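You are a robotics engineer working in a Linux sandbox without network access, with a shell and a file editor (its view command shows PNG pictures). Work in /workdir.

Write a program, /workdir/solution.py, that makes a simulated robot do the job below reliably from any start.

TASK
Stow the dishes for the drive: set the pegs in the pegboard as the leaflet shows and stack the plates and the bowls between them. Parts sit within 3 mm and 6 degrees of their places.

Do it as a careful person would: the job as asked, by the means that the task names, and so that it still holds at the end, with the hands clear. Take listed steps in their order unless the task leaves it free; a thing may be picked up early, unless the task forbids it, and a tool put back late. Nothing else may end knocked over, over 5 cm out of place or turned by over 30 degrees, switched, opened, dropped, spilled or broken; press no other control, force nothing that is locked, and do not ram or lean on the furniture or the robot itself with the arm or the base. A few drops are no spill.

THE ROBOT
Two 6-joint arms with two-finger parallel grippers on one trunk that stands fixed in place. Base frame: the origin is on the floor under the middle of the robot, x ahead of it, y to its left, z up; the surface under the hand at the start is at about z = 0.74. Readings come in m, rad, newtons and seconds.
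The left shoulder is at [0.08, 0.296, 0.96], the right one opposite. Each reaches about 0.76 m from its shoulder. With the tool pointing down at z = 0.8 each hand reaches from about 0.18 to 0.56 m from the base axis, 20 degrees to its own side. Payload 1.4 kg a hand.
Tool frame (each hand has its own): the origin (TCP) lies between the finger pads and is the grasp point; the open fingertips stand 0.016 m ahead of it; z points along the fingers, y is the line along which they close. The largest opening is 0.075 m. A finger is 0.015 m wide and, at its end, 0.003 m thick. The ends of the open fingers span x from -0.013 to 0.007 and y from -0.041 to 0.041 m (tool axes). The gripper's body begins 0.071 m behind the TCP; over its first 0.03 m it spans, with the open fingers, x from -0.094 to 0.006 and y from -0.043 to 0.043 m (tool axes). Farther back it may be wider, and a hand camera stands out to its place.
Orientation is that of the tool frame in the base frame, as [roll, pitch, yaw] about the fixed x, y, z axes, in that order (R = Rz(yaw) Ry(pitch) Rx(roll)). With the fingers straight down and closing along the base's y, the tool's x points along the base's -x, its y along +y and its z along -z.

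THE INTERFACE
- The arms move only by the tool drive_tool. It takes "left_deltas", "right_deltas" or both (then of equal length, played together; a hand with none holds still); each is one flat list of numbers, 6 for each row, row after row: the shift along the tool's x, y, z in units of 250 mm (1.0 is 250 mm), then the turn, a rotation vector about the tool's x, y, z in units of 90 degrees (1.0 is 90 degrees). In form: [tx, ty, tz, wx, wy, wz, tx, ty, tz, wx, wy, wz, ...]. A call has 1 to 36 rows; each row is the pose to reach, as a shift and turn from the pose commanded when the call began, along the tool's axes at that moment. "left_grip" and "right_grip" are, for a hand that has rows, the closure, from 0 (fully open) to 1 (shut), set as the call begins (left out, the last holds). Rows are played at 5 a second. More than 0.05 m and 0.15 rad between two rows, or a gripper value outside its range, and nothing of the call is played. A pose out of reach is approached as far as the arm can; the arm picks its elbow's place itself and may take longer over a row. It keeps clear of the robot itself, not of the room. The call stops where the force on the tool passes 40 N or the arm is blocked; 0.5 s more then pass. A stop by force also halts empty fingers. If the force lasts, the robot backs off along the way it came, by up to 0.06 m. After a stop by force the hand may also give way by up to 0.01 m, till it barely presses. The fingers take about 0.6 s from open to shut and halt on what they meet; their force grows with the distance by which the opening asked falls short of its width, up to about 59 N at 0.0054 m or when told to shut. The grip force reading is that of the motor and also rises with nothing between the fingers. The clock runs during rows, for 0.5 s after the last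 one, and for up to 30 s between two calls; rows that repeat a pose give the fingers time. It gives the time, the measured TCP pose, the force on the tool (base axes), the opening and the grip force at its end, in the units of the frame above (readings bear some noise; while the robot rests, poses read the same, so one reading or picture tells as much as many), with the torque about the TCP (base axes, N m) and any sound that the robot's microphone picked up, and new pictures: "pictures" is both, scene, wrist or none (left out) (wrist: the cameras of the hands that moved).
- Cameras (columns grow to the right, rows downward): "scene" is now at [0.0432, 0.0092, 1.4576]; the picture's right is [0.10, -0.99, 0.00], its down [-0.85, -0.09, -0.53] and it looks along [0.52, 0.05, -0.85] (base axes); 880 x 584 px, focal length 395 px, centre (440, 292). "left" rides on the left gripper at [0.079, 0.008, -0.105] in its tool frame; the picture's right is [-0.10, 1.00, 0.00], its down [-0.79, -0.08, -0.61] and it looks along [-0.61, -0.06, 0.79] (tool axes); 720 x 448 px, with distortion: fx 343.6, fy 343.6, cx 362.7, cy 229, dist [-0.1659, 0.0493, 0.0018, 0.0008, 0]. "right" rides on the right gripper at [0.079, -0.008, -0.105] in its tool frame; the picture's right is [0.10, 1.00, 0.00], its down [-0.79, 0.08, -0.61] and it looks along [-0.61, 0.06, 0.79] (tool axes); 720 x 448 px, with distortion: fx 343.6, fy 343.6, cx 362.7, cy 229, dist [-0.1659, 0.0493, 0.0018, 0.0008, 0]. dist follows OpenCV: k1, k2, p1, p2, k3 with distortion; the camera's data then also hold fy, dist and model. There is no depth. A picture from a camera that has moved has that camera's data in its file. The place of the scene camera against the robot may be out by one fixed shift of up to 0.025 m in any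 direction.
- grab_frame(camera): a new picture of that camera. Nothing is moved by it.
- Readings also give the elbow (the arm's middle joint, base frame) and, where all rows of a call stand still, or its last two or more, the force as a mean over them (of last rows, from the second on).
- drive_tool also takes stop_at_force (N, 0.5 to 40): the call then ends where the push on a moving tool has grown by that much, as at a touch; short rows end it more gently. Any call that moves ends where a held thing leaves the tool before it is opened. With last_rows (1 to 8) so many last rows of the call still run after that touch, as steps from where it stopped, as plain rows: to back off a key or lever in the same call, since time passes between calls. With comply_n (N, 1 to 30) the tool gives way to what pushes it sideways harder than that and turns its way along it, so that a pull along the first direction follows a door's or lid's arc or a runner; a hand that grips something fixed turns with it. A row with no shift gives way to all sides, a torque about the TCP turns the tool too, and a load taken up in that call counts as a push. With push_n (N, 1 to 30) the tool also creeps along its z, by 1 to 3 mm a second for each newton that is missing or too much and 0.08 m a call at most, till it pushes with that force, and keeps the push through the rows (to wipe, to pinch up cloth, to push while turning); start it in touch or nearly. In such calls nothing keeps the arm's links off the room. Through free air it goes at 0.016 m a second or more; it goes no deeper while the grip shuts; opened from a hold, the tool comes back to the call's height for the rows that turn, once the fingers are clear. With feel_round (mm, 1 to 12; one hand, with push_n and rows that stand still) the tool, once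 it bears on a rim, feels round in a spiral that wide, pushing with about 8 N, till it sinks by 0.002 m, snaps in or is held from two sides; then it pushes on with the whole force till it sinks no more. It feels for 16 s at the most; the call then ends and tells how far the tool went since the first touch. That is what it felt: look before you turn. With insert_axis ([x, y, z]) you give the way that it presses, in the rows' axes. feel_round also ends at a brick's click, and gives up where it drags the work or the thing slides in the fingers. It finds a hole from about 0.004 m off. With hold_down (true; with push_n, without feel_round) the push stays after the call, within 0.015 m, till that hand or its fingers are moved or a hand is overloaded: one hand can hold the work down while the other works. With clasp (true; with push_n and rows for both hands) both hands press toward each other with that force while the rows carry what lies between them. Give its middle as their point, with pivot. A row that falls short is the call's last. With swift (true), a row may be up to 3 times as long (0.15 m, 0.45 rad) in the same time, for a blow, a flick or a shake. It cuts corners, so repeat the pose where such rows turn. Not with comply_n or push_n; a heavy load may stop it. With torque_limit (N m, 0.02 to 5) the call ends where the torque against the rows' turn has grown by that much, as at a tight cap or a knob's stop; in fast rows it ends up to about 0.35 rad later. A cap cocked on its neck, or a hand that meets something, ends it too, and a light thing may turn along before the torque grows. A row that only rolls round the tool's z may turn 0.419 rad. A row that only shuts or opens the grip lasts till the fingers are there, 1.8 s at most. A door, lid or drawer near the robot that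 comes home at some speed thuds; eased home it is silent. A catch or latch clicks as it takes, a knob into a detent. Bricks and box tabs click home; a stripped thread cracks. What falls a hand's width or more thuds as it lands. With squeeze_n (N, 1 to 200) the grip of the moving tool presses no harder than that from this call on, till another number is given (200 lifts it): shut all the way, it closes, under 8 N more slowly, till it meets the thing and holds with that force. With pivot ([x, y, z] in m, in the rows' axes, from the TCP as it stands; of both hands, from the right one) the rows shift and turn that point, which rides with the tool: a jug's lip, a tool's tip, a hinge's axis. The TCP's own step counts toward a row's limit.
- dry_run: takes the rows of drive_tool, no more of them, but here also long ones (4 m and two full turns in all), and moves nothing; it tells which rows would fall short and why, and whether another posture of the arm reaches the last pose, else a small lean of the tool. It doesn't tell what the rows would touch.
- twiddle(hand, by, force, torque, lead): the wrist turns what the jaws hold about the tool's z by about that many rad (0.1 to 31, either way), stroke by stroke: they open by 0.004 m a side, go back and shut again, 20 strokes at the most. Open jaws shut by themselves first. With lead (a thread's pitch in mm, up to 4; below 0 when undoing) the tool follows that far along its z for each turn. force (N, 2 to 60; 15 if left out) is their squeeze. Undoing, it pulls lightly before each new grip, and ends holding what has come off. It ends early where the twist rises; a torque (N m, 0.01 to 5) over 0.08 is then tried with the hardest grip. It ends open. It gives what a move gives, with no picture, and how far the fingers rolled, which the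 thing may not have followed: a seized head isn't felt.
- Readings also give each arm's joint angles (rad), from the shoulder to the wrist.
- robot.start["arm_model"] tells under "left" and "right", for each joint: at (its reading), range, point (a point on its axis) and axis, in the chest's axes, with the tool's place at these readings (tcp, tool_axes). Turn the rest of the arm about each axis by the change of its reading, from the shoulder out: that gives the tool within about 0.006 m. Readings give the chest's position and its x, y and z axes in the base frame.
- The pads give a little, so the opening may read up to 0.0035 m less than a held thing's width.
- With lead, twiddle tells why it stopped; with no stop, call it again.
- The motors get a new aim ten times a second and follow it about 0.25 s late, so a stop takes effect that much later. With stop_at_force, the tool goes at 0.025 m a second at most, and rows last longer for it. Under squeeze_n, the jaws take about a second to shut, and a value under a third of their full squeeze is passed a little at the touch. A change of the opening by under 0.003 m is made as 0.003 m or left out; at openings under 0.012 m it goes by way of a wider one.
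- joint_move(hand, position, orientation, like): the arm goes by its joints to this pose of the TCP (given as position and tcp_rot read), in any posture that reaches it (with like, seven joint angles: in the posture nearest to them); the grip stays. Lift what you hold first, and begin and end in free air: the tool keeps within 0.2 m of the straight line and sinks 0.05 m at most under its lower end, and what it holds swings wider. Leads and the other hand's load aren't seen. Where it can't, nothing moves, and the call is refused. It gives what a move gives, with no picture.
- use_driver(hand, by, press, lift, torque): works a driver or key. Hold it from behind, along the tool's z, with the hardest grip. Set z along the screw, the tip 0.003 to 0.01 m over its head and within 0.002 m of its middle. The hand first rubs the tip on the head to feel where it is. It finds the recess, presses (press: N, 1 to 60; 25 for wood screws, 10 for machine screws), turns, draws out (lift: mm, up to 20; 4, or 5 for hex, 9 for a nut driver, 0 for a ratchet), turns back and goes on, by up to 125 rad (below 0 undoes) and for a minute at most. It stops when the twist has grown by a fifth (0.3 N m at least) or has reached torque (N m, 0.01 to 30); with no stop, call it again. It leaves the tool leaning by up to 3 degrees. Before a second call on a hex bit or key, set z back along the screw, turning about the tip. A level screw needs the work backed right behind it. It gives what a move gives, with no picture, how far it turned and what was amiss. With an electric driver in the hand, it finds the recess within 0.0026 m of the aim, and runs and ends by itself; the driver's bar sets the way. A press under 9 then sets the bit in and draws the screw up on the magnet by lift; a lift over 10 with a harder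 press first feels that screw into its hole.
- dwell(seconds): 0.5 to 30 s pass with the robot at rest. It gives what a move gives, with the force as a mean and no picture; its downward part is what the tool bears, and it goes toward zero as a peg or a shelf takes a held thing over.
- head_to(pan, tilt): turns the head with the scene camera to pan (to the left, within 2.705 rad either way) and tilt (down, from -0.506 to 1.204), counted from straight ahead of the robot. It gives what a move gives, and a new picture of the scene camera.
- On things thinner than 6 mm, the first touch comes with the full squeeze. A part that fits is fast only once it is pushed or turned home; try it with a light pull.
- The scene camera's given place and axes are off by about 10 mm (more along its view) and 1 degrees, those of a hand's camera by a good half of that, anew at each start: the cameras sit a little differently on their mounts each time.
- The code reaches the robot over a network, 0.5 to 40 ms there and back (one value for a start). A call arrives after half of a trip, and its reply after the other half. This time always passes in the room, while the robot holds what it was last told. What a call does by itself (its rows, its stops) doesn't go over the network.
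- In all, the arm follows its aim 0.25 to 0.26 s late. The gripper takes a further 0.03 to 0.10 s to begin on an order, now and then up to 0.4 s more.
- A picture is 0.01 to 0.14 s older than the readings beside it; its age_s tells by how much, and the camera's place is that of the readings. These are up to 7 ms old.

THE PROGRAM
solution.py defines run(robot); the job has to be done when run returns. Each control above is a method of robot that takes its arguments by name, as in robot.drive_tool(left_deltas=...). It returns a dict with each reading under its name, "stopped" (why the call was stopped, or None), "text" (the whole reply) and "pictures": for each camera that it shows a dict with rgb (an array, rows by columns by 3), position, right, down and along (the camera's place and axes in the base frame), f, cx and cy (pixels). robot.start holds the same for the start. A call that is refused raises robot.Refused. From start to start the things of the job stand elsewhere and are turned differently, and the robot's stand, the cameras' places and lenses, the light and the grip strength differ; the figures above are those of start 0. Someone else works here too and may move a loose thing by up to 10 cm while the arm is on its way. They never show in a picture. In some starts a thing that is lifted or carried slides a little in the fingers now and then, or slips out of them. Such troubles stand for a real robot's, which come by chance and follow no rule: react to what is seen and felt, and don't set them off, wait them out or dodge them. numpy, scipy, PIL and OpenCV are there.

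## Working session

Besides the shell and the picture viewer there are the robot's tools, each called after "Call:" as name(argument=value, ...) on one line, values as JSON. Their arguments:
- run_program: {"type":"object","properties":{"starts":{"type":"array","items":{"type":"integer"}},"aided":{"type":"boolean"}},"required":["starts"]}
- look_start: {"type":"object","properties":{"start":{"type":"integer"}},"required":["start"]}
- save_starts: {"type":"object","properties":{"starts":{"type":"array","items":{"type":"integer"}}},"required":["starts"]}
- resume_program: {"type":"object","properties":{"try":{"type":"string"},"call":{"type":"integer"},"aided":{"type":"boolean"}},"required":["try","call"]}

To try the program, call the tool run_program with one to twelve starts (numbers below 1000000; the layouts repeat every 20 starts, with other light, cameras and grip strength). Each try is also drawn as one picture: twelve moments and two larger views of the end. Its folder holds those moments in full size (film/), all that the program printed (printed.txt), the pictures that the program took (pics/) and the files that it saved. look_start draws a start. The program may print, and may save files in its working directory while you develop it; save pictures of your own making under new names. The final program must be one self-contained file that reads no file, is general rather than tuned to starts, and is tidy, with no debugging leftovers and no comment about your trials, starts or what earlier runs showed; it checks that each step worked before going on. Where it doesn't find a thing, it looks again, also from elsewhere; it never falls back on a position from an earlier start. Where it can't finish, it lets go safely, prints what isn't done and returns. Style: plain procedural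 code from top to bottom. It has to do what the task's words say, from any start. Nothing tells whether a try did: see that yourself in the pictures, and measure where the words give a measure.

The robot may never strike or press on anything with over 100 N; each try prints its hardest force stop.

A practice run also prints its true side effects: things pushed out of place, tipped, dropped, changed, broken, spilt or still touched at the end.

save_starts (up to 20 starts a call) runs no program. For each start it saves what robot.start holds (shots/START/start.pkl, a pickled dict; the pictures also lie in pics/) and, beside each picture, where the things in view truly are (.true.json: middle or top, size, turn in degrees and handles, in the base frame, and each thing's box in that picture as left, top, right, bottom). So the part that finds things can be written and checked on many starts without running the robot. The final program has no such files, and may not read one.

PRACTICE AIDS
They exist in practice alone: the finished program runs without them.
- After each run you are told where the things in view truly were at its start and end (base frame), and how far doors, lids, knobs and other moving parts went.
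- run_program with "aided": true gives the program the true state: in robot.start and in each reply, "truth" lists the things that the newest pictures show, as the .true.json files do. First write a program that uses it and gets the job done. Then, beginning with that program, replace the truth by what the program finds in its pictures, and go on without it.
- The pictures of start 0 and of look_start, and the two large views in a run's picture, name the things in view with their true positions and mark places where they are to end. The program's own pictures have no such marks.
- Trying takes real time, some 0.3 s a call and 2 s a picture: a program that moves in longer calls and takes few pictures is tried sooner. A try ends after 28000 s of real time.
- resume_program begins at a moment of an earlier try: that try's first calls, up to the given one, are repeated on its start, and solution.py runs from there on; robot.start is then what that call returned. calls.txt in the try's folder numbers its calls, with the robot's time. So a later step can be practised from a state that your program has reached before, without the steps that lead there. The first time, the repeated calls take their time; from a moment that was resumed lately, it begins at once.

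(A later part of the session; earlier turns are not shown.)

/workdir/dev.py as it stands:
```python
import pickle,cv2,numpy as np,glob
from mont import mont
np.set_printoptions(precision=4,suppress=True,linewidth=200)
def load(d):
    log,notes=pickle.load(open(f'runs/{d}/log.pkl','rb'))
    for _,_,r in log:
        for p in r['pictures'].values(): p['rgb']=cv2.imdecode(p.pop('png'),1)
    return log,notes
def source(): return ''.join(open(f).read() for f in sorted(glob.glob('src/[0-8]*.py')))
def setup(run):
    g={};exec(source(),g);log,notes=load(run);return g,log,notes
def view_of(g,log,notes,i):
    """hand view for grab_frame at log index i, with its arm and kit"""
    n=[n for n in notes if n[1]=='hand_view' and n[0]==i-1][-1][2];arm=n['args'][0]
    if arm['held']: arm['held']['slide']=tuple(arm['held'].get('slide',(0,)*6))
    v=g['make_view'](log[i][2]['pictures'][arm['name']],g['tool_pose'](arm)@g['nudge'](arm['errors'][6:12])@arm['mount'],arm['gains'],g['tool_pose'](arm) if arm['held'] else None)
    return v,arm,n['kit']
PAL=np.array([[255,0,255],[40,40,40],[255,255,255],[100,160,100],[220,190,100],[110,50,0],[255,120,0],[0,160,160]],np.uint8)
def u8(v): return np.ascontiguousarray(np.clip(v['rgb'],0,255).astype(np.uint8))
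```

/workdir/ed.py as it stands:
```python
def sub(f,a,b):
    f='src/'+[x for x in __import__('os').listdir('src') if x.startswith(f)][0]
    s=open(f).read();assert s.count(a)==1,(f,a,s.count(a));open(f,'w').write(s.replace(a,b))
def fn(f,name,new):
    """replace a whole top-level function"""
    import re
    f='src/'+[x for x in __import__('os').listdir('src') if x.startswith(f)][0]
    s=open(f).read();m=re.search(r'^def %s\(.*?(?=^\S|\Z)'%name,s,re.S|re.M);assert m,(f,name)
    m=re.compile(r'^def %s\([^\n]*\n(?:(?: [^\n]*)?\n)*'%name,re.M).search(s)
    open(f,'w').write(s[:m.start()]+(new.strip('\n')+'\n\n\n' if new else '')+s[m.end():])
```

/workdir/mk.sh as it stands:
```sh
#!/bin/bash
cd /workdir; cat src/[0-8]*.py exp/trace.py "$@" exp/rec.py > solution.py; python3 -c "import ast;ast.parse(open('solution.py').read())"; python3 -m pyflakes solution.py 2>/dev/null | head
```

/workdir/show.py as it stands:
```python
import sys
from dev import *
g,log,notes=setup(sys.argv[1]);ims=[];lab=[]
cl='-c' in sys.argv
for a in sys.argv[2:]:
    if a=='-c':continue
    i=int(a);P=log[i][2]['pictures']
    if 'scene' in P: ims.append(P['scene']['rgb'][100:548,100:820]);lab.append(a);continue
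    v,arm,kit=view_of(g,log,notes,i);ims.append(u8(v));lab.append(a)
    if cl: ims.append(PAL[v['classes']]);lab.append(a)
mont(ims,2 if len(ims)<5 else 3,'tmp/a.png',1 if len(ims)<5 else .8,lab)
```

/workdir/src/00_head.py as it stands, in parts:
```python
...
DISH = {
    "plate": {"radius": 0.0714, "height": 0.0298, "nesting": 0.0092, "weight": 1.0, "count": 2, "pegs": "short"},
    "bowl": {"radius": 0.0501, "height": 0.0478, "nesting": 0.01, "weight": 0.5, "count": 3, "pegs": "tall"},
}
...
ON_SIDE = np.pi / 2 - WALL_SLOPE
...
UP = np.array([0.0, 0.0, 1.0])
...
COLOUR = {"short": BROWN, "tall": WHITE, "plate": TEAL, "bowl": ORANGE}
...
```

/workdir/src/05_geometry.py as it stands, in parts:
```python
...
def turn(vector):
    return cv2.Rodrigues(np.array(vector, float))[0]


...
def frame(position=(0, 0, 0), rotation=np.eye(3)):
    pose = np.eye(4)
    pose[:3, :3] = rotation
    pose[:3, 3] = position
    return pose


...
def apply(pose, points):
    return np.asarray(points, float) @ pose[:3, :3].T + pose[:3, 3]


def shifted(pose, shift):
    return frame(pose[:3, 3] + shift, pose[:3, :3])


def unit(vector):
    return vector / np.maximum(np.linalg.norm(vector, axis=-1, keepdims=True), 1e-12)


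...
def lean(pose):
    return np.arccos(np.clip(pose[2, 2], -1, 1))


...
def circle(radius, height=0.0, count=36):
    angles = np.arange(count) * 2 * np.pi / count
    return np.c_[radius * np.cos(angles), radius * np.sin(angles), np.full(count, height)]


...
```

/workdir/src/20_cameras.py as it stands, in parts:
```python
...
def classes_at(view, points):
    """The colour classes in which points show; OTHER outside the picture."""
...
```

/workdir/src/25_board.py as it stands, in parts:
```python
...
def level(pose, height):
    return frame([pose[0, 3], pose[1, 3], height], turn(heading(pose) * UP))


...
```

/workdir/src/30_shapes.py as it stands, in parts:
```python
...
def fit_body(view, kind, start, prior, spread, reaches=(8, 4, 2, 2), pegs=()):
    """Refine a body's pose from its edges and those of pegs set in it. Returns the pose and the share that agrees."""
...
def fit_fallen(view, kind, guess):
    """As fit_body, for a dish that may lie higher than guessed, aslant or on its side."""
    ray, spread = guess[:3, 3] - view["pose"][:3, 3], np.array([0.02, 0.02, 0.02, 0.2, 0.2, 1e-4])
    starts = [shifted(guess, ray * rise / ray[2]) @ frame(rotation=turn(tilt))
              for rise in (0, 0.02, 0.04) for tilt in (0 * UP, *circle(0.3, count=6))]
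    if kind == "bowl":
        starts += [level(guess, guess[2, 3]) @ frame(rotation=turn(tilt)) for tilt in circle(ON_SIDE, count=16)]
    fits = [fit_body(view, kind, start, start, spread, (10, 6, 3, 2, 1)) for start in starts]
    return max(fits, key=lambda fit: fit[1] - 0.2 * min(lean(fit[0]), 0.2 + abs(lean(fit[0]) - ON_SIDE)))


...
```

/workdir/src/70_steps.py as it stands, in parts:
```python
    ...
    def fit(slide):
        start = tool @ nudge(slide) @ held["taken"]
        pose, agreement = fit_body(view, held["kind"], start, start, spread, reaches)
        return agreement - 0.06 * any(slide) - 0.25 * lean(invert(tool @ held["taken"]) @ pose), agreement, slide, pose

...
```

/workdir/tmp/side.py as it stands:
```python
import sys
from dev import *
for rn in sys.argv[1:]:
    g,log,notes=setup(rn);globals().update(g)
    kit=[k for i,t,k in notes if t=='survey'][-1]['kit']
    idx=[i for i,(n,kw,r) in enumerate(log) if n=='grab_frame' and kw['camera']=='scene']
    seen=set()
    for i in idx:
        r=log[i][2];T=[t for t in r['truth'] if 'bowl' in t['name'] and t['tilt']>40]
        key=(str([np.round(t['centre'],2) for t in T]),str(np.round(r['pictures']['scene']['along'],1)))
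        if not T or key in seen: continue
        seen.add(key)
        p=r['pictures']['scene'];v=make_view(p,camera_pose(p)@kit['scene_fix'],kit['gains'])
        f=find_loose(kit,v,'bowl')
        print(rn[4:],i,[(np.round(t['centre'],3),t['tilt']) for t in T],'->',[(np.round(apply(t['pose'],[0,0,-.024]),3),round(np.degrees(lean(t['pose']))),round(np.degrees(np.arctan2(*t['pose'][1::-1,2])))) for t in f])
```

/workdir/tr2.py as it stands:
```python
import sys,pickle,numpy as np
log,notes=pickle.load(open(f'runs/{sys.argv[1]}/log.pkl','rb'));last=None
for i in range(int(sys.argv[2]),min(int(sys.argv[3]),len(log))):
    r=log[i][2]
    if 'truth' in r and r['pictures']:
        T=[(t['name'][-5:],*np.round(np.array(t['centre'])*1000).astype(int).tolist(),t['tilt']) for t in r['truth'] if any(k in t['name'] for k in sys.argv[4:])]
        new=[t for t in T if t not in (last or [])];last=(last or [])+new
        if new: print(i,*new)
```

Call:
resume_program(try="026_start14", call=439, aided=true)

```text
start 14: the program ran to its end; ended at 772 s after 119 calls; force stops 0; side effects: none; picture: runs/029_start14/film.png
truly, at the start (base frame, m): dish pegboard middle [0.568, 0.118, 0.747], turned -91.0 degrees; short peg middle [0.358, 0.25, 0.771], turned -83.0 degrees; short peg middle [0.368, 0.171, 0.771], turned -83.0 degrees; short peg middle [0.373, 0.131, 0.771], turned -83.0 degrees; short peg middle [0.387, 0.012, 0.771], turned -83.0 degrees; tall peg middle [0.363, 0.21, 0.786], turned -83.0 degrees; tall peg middle [0.377, 0.091, 0.786], turned -83.0 degrees; tall peg middle [0.382, 0.051, 0.786], turned -83.0 degrees; tall peg middle [0.392, -0.028, 0.786], turned -83.0 degrees; camping plate middle [0.422, 0.456, 0.755],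 turned -105.0 degrees; camping plate middle [0.6, 0.395, 0.755], turned -90.0 degrees; camping bowl middle [0.393, -0.126, 0.764], turned -84.0 degrees; camping bowl middle [0.46, -0.272, 0.764], turned 144.0 degrees; camping bowl middle [0.648, -0.14, 0.764], turned -118.0 degrees; peg holder middle [0.375, 0.111, 0.748], turned -83.0 degrees
truly, at the end (base frame, m): dish pegboard middle [0.567, 0.117, 0.747], turned -92.0 degrees; short peg middle [0.628, 0.135, 0.769], turned -68.0 degrees; short peg middle [0.512, 0.259, 0.769], turned -47.0 degrees; short peg middle [0.632, 0.256, 0.769], turned -40.0 degrees; short peg middle [0.508, 0.139, 0.769], turned -58.0 degrees; tall peg middle [0.504, 0.019, 0.784], turned -83.0 degrees; tall peg middle [0.625, 0.056, 0.784], turned -64.0 degrees; tall peg middle [0.547, 0.098, 0.784], turned -55.0 degrees; tall peg middle [0.583, -0.023, 0.784], turned -63.0 degrees; camping plate middle [0.571, 0.197, 0.778], turned -171.0 degrees; camping plate middle [0.571, 0.197, 0.769], turned -121.0 degrees; camping bowl middle [0.565, 0.037, 0.778], turned -93.0 degrees; camping bowl middle [0.565, 0.037, 0.798], turned -174.0 degrees; camping bowl middle [0.566, 0.037, 0.788], turned -95.0 degrees; door side cookie middle [0.44, -0.465, 0.801], turned -90.0 degrees; window side cookie middle [0.515, -0.465, 0.801], turned 90.0 degrees
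END [0.5477, -0.02, 0.8963] [0.5477, -0.02, 0.8963]
Trouble: the right arm was held up (stopped in row 7 (right hand): the held thing left the tool; the commanded pose is now the measured one)
END t=772 real=260
```

```bash
cd /workdir && python3 tr2.py 028_start9 0 70 bowl; python3 show.py 028_start9 55 60 65 76
```

```text
4 (' bowl', 516, -106, 778, 0) (' bowl', 473, -272, 776, 65) (' bowl', 559, -268, 764, 0)
15 (' bowl', 464, -258, 776, 65) (' bowl', 515, -107, 816, 1)
17 (' bowl', 516, -108, 819, 1)
19 (' bowl', 517, -105, 819, 2)
27 (' bowl', 517, -104, 809, 2)
32 (' bowl', 517, -104, 793, 1)
37 (' bowl', 519, -103, 793, 1)
41 (' bowl', 517, -105, 792, 1)
51 (' bowl', 517, -104, 788, 0)
```

View /workdir/tmp/a.png

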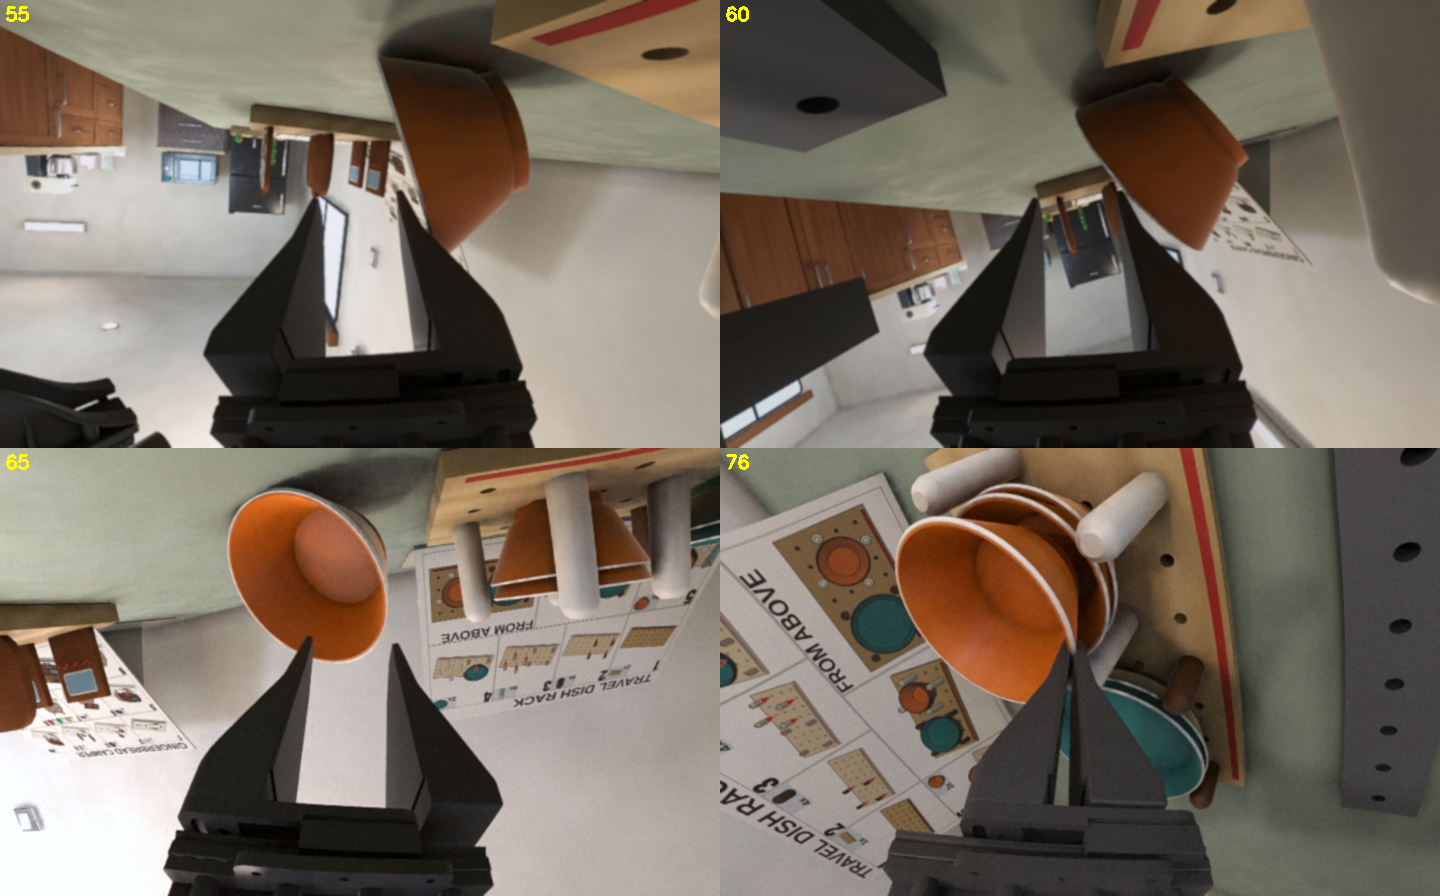

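```bash
cd /workdir && cat > tmp/x.py <<'E'
from ed import *
fn('30','fit_fallen','''def fit_fallen(view, kind, guess):
    """As fit_body, for a dish that may lie higher than guessed, aslant or on its side."""
    ray, spread = guess[:3, 3] - view["pose"][:3, 3], np.array([0.02, 0.02, 0.02, 0.2, 0.2, 1e-4])
    starts = [shifted(guess, ray * rise / ray[2]) @ frame(rotation=turn(tilt))
              for rise in (0, 0.02, 0.04) for tilt in (0 * UP, *circle(0.3, count=6))]
    if kind == "bowl":
        starts += [level(guess, guess[2, 3]) @ frame(rotation=turn(tilt)) for tilt in circle(ON_SIDE, count=16)]

    def merit(fit):
        """A rim looks the same when tilted toward the camera or away, but the body behind it does not."""
        pose, agreement = fit
        body = classes_at(view, apply(pose, circle(0.022, 0.005 - DISH[kind]["height"]))) == COLOUR[kind]
        return agreement + 0.4 * body.mean() - 0.2 * min(lean(pose), 0.2 + abs(lean(pose) - ON_SIDE))

    return max((fit_body(view, kind, start, start, spread, (10, 6, 3, 2, 1)) for start in starts), key=merit)
''')
E
PYTHONPATH=.:$PYTHONPATH python3 tmp/x.py; PYTHONPATH=.:$PYTHONPATH python3 tmp/side.py 026_start9 028_start9 026_start13 026_start1  | cut -c1-260 | sed 's/array//g' | grep -v "start13 [45]"; cat surveytest2.py | head -40
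```

```text
start9 431 [(([ 0.473, -0.272,  0.776]), 65)] -> [(([ 0.542, -0.259,  0.764]), 0, 122), (([ 0.456, -0.263,  0.777]), 65, -145)]
start9 4 [(([ 0.473, -0.272,  0.776]), 65)] -> [(([ 0.542, -0.259,  0.764]), 0, 124), (([ 0.457, -0.263,  0.777]), 65, -145)]
start9 57 [(([ 0.464, -0.258,  0.776]), 65)] -> [(([ 0.443, -0.252,  0.779]), 61, -160)]
start13 644 [(([0.584, 0.012, 0.773]), 169), (([ 0.435, -0.12 ,  0.776]), 65)] -> [(([ 0.429, -0.118,  0.776]), 64, -159)]
start13 646 [(([0.584, 0.012, 0.773]), 169), (([ 0.435, -0.12 ,  0.776]), 65)] -> [(([ 0.43 , -0.115,  0.777]), 65, -158)]
start13 648 [(([0.584, 0.012, 0.773]), 169), (([ 0.435, -0.12 ,  0.776]), 65)] -> [(([ 0.433, -0.119,  0.777]), 65, -158)]
start13 650 [(([0.584, 0.012, 0.773]), 169), (([ 0.435, -0.12 ,  0.776]), 65)] -> [(([ 0.434, -0.116,  0.778]), 64, -157)]
start13 840 [(([0.584, 0.012, 0.773]), 169), (([ 0.434, -0.119,  0.776]), 65)] -> [(([ 0.428, -0.117,  0.778]), 64, -161)]
start13 842 [(([0.584, 0.012, 0.773]), 169), (([ 0.434, -0.119,  0.776]), 65)] -> [(([ 0.428, -0.113,  0.776]), 65, -159)]
start13 844 [(([0.584, 0.012, 0.773]), 169), (([ 0.434, -0.119,  0.776]), 65)] -> [(([ 0.431, -0.118,  0.777]), 64, -160)]
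start13 846 [(([0.584, 0.012, 0.773]), 169), (([ 0.434, -0.119,  0.776]), 65)] -> [(([ 0.433, -0.115,  0.779]), 65, -159), (([ 0.546, -0.015,  0.774]), 68, 55)]
start1 435 [(([ 0.632, -0.226,  0.776]), 65)] -> [(([ 0.365, -0.332,  0.764]), 0, 129), (([ 0.567, -0.433,  0.764]), 0, 165), (([ 0.654, -0.232,  0.797]), 66, -115)]
start1 437 [(([ 0.632, -0.226,  0.776]), 65)] -> [(([ 0.572, -0.437,  0.764]), 0, 150), (([ 0.37 , -0.336,  0.764]), 0, -170), (([ 0.661, -0.238,  0.793]), 65, -116)]
start1 439 [(([ 0.632, -0.226,  0.776]), 65)] -> [(([ 0.363, -0.327,  0.764]), 0, -131), (([ 0.565, -0.427,  0.764]), 0, 177), (([ 0.65 , -0.227,  0.799]), 69, -115)]
start1 441 [(([ 0.632, -0.226,  0.776]), 65)] -> [(([ 0.368, -0.332,  0.763]), 0, -54), (([ 0.569, -0.432,  0.764]), 0, -121), (([ 0.655, -0.233,  0.796]), 68, -117)]
start1 498 [(([ 0.632, -0.226,  0.776]), 65)] -> [(([ 0.466, -0.315,  0.764]), 0, -61), (([ 0.654, -0.232,  0.798]), 67, -116)]
import sys
from dev import *
exec(source().replace('    return [pose for _, agreement, pose in sorted(found','    LAST[:] = found\n    return [pose for _, agreement, pose in sorted(found'))
LAST=[]
class Rb:
    def __init__(s,p,st): s.p=p;s.start=st;s.n=0
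    def grab_frame(s,camera): return {'pictures':{'scene':s.p}}
    def head_to(s,**k): s.n+=1
A={}
for run in sorted(sum([glob.glob('runs/'+a+'_start*') for a in sys.argv[1:]],[])):
    log,notes=pickle.load(open(run+'/log.pkl','rb'))
    r=[r for n,kw,r in log[1:] if 'scene' in r['pictures']][0];p=r['pictures']['scene'];p['rgb']=cv2.imdecode(p['png'],1)
    kit={'robot':Rb(p,log[0][2]),'scene_fix':np.eye(4),'gains':np.ones(3),'placed':{}}
    first_look(kit);T=r['truth'];v=next(scene_views(kit))
    b=[t for t in T if 'pegboard' in t['name']][0];off=kit['board'][:2,3]-b['centre'][:2]
    for k in COLOUR:
        find_loose(kit,v,k)
        for s,a,P in LAST:
            d=min(np.linalg.norm(P[:2,3]-off-x['centre'][:2]) for x in T if k in x['name'])
            A.setdefault((k,d<.012),[]).append((s-a,a,s,d*1000))
for k,v in sorted(A.items()): v=np.array(v);print(k,len(v),'min',v.min(0).round(2),'med',np.median(v,0).round(2),'max',v.max(0).round(2))
```

```bash
cd /workdir && time python3 surveytest2.py 025 021
```

```text
('bowl', np.False_) 1 min [  0.42   0.76   1.17 184.08] med [  0.42   0.76   1.17 184.08] max [  0.42   0.76   1.17 184.08]
('bowl', np.True_) 72 min [0.69 0.58 1.46 0.36] med [1.   0.85 1.81 2.65] max [1.   1.   2.   8.94]
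('plate', np.True_) 48 min [0.96 0.89 1.86 0.33] med [1.   0.97 1.97 2.34] max [1.   1.   2.   6.42]
('short', np.False_) 171 min [ 0.44  0.    0.54 77.86] med [  0.73   0.17   0.88 160.14] max [  1.     0.52   1.26 303.45]
('short', np.True_) 96 min [1.   0.5  1.5  0.02] med [1.   0.85 1.85 1.68] max [1.   1.   2.   5.47]
('tall', np.False_) 118 min [ 0.41  0.    0.44 12.08] med [  0.52   0.27   0.84 207.02] max [  0.8    0.75   1.28 327.9 ]
('tall', np.True_) 136 min [0.45 0.48 0.94 0.09] med [1.   0.93 1.93 2.73] max [ 1.    1.    2.   11.88]
real	0m35.950s
user	0m36.989s
sys	0m1.496s
```

```bash
cd /workdir && sed 's/            A.setdefault/            if k=="bowl" and d>.012: print(run,P[:3,3]-kit["board"][:3,3],np.degrees(lean(P)),a,s,project(v,P[:3,3]));cv2.imwrite("tmp\/a.png",cv2.polylines(cv2.resize(u8(v),None,fx=2,fy=2),[np.int32(2*project(v,apply(P,circle(.05))))],True,(0,0,255))[...,::-1])\n            A.setdefault/' surveytest2.py > tmp/st.py; PYTHONPATH=.:$PYTHONPATH python3 tmp/st.py 025 021 | head -2
```

```text
runs/025_start30 [-0.0382 -0.5628  0.0546] 51.9308021337741 0.7583333333333333 1.1749999999999998 [755.1346 259.8902]
('bowl', np.False_) 1 min [  0.42   0.76   1.17 184.08] med [  0.42   0.76   1.17 184.08] max [  0.42   0.76   1.17 184.08]
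```

View /workdir/tmp/a.png

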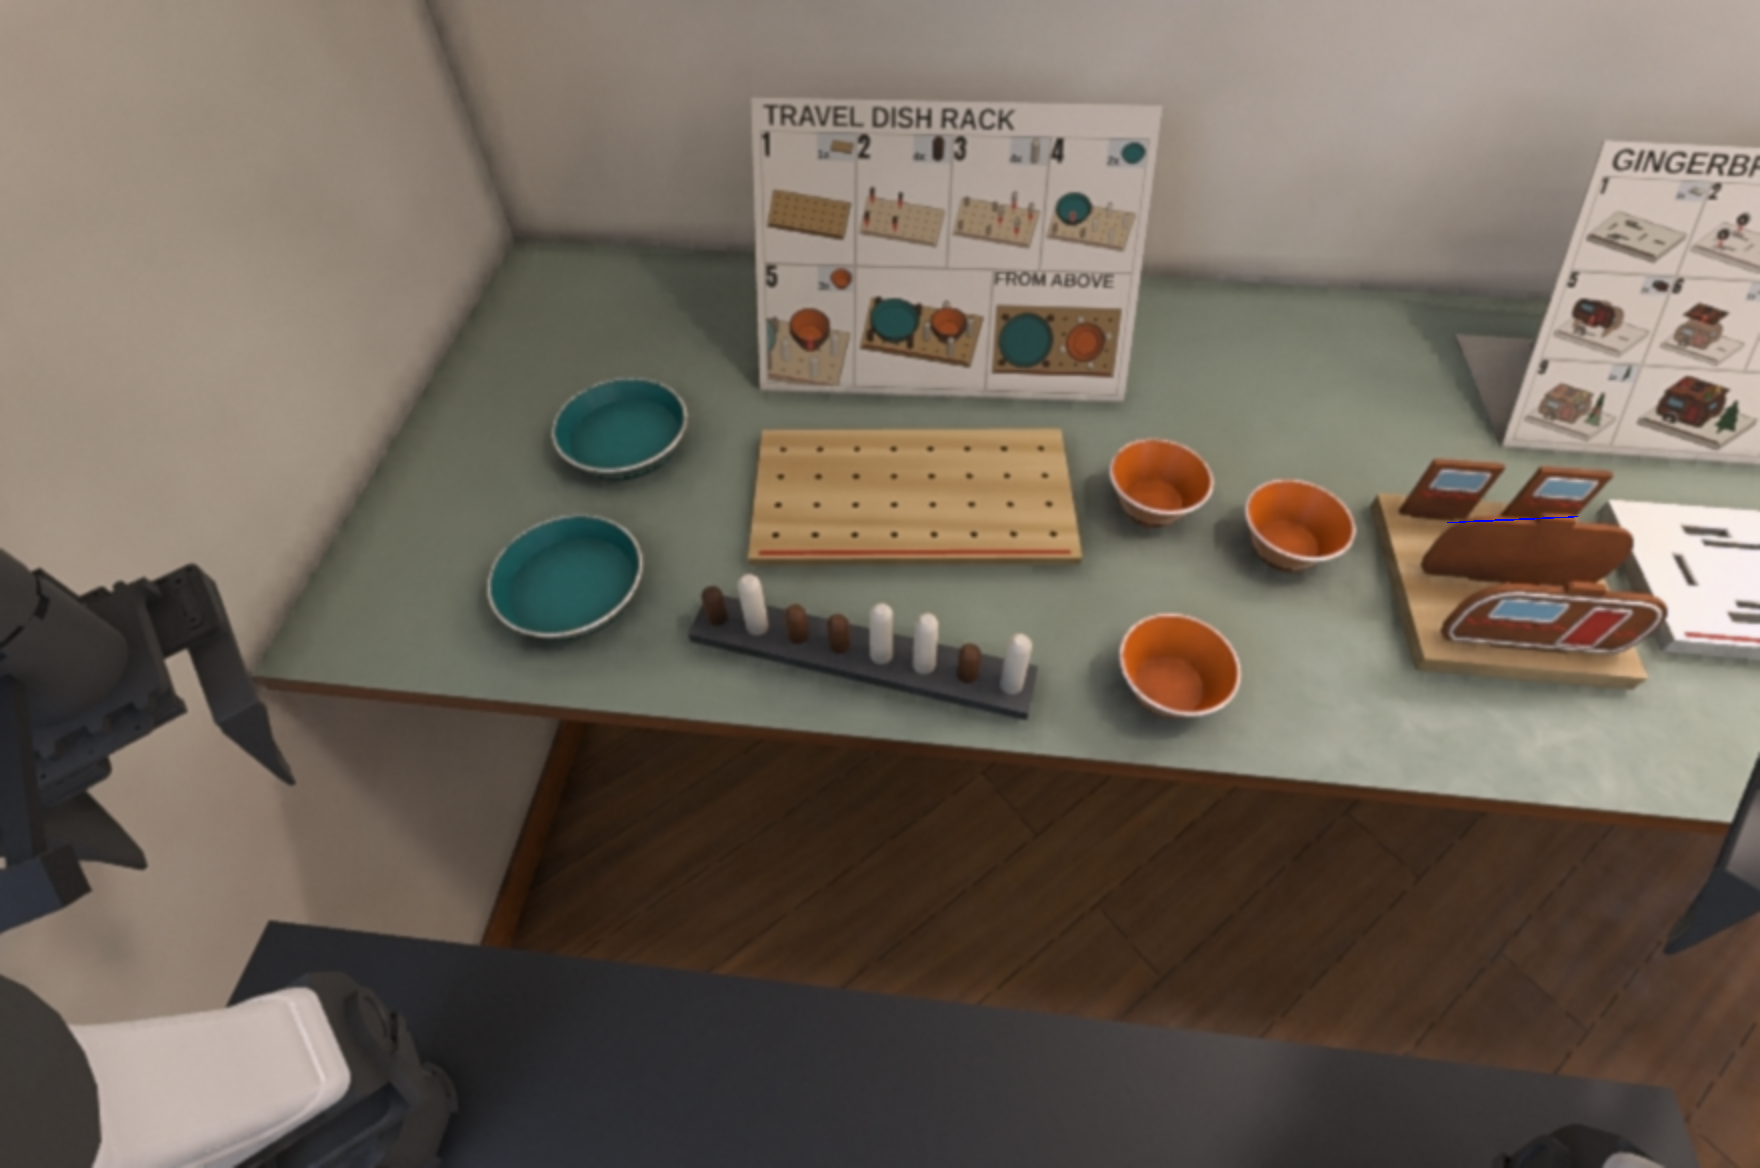

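```bash
cd /workdir && cat > tmp/x.py <<'E'
from ed import *
sub('30','''    return max((fit_body(view, kind, start, start, spread, (10, 6, 3, 2, 1)) for start in starts), key=merit)
''','''    fits = [fit_body(view, kind, start, start, spread, (10, 6, 3, 2, 1)) for start in starts]
    return max((fit for fit in fits if unit(ray) @ fit[0][:3, 2] < -0.3), key=merit, default=(guess, 0.0))
''')
E
PYTHONPATH=.:$PYTHONPATH python3 tmp/x.py; python3 surveytest2.py 025 021 | head -3;  PYTHONPATH=.:$PYTHONPATH python3 tmp/side.py 026_start9 028_start9 026_start13 026_start1  | cut -c1-260 | sed 's/array//g' | grep -v "start13 [45]" | cut -c1-20,50-260; ./mk.sh
```

```text
('bowl', np.False_) 1 min [  0.42   0.23   0.65 185.56] med [  0.42   0.23   0.65 185.56] max [  0.42   0.23   0.65 185.56]
('bowl', np.True_) 72 min [0.69 0.58 1.46 0.36] med [1.   0.85 1.81 2.65] max [1.   1.   2.   8.94]
('plate', np.True_) 48 min [0.96 0.89 1.86 0.33] med [1.   0.97 1.97 2.34] max [1.   1.   2.   6.42]
start9 431 [(([ 0.47[(([ 0.542, -0.259,  0.764]), 0, 122), (([ 0.456, -0.263,  0.777]), 65, -145)]
start9 4 [(([ 0.473,([ 0.542, -0.259,  0.764]), 0, 124), (([ 0.457, -0.263,  0.777]), 65, -145)]
start9 57 [(([ 0.464(([ 0.443, -0.252,  0.779]), 61, -160)]
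start13 644 [(([0.580.435, -0.12 ,  0.776]), 65)] -> [(([ 0.429, -0.118,  0.776]), 64, -159)]
start13 646 [(([0.580.435, -0.12 ,  0.776]), 65)] -> [(([ 0.43 , -0.115,  0.777]), 65, -158)]
start13 648 [(([0.580.435, -0.12 ,  0.776]), 65)] -> [(([ 0.433, -0.119,  0.777]), 65, -158)]
start13 650 [(([0.580.435, -0.12 ,  0.776]), 65)] -> [(([ 0.434, -0.116,  0.778]), 64, -157)]
start13 840 [(([0.580.434, -0.119,  0.776]), 65)] -> [(([ 0.428, -0.117,  0.778]), 64, -161)]
start13 842 [(([0.580.434, -0.119,  0.776]), 65)] -> [(([ 0.428, -0.113,  0.776]), 65, -159)]
start13 844 [(([0.580.434, -0.119,  0.776]), 65)] -> [(([ 0.431, -0.118,  0.777]), 64, -160)]
start13 846 [(([0.580.434, -0.119,  0.776]), 65)] -> [(([ 0.433, -0.115,  0.779]), 65, -159)]
start1 435 [(([ 0.63[(([ 0.365, -0.332,  0.764]), 0, 129), (([ 0.567, -0.433,  0.764]), 0, 165), (([ 0.654, -0.232,  0.797]), 66, -115)]
start1 437 [(([ 0.63[(([ 0.572, -0.437,  0.764]), 0, 150), (([ 0.37 , -0.336,  0.764]), 0, -170), (([ 0.661, -0.238,  0.793]), 65, -116)]
start1 439 [(([ 0.63[(([ 0.363, -0.327,  0.764]), 0, -131), (([ 0.565, -0.427,  0.764]), 0, 177), (([ 0.65 , -0.227,  0.799]), 69, -115)]
start1 441 [(([ 0.63[(([ 0.368, -0.332,  0.763]), 0, -54), (([ 0.569, -0.432,  0.764]), 0, -121), (([ 0.655, -0.233,  0.796]), 68, -117)]
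start1 498 [(([ 0.63[(([ 0.466, -0.315,  0.764]), 0, -61), (([ 0.654, -0.232,  0.798]), 67, -116)]
```

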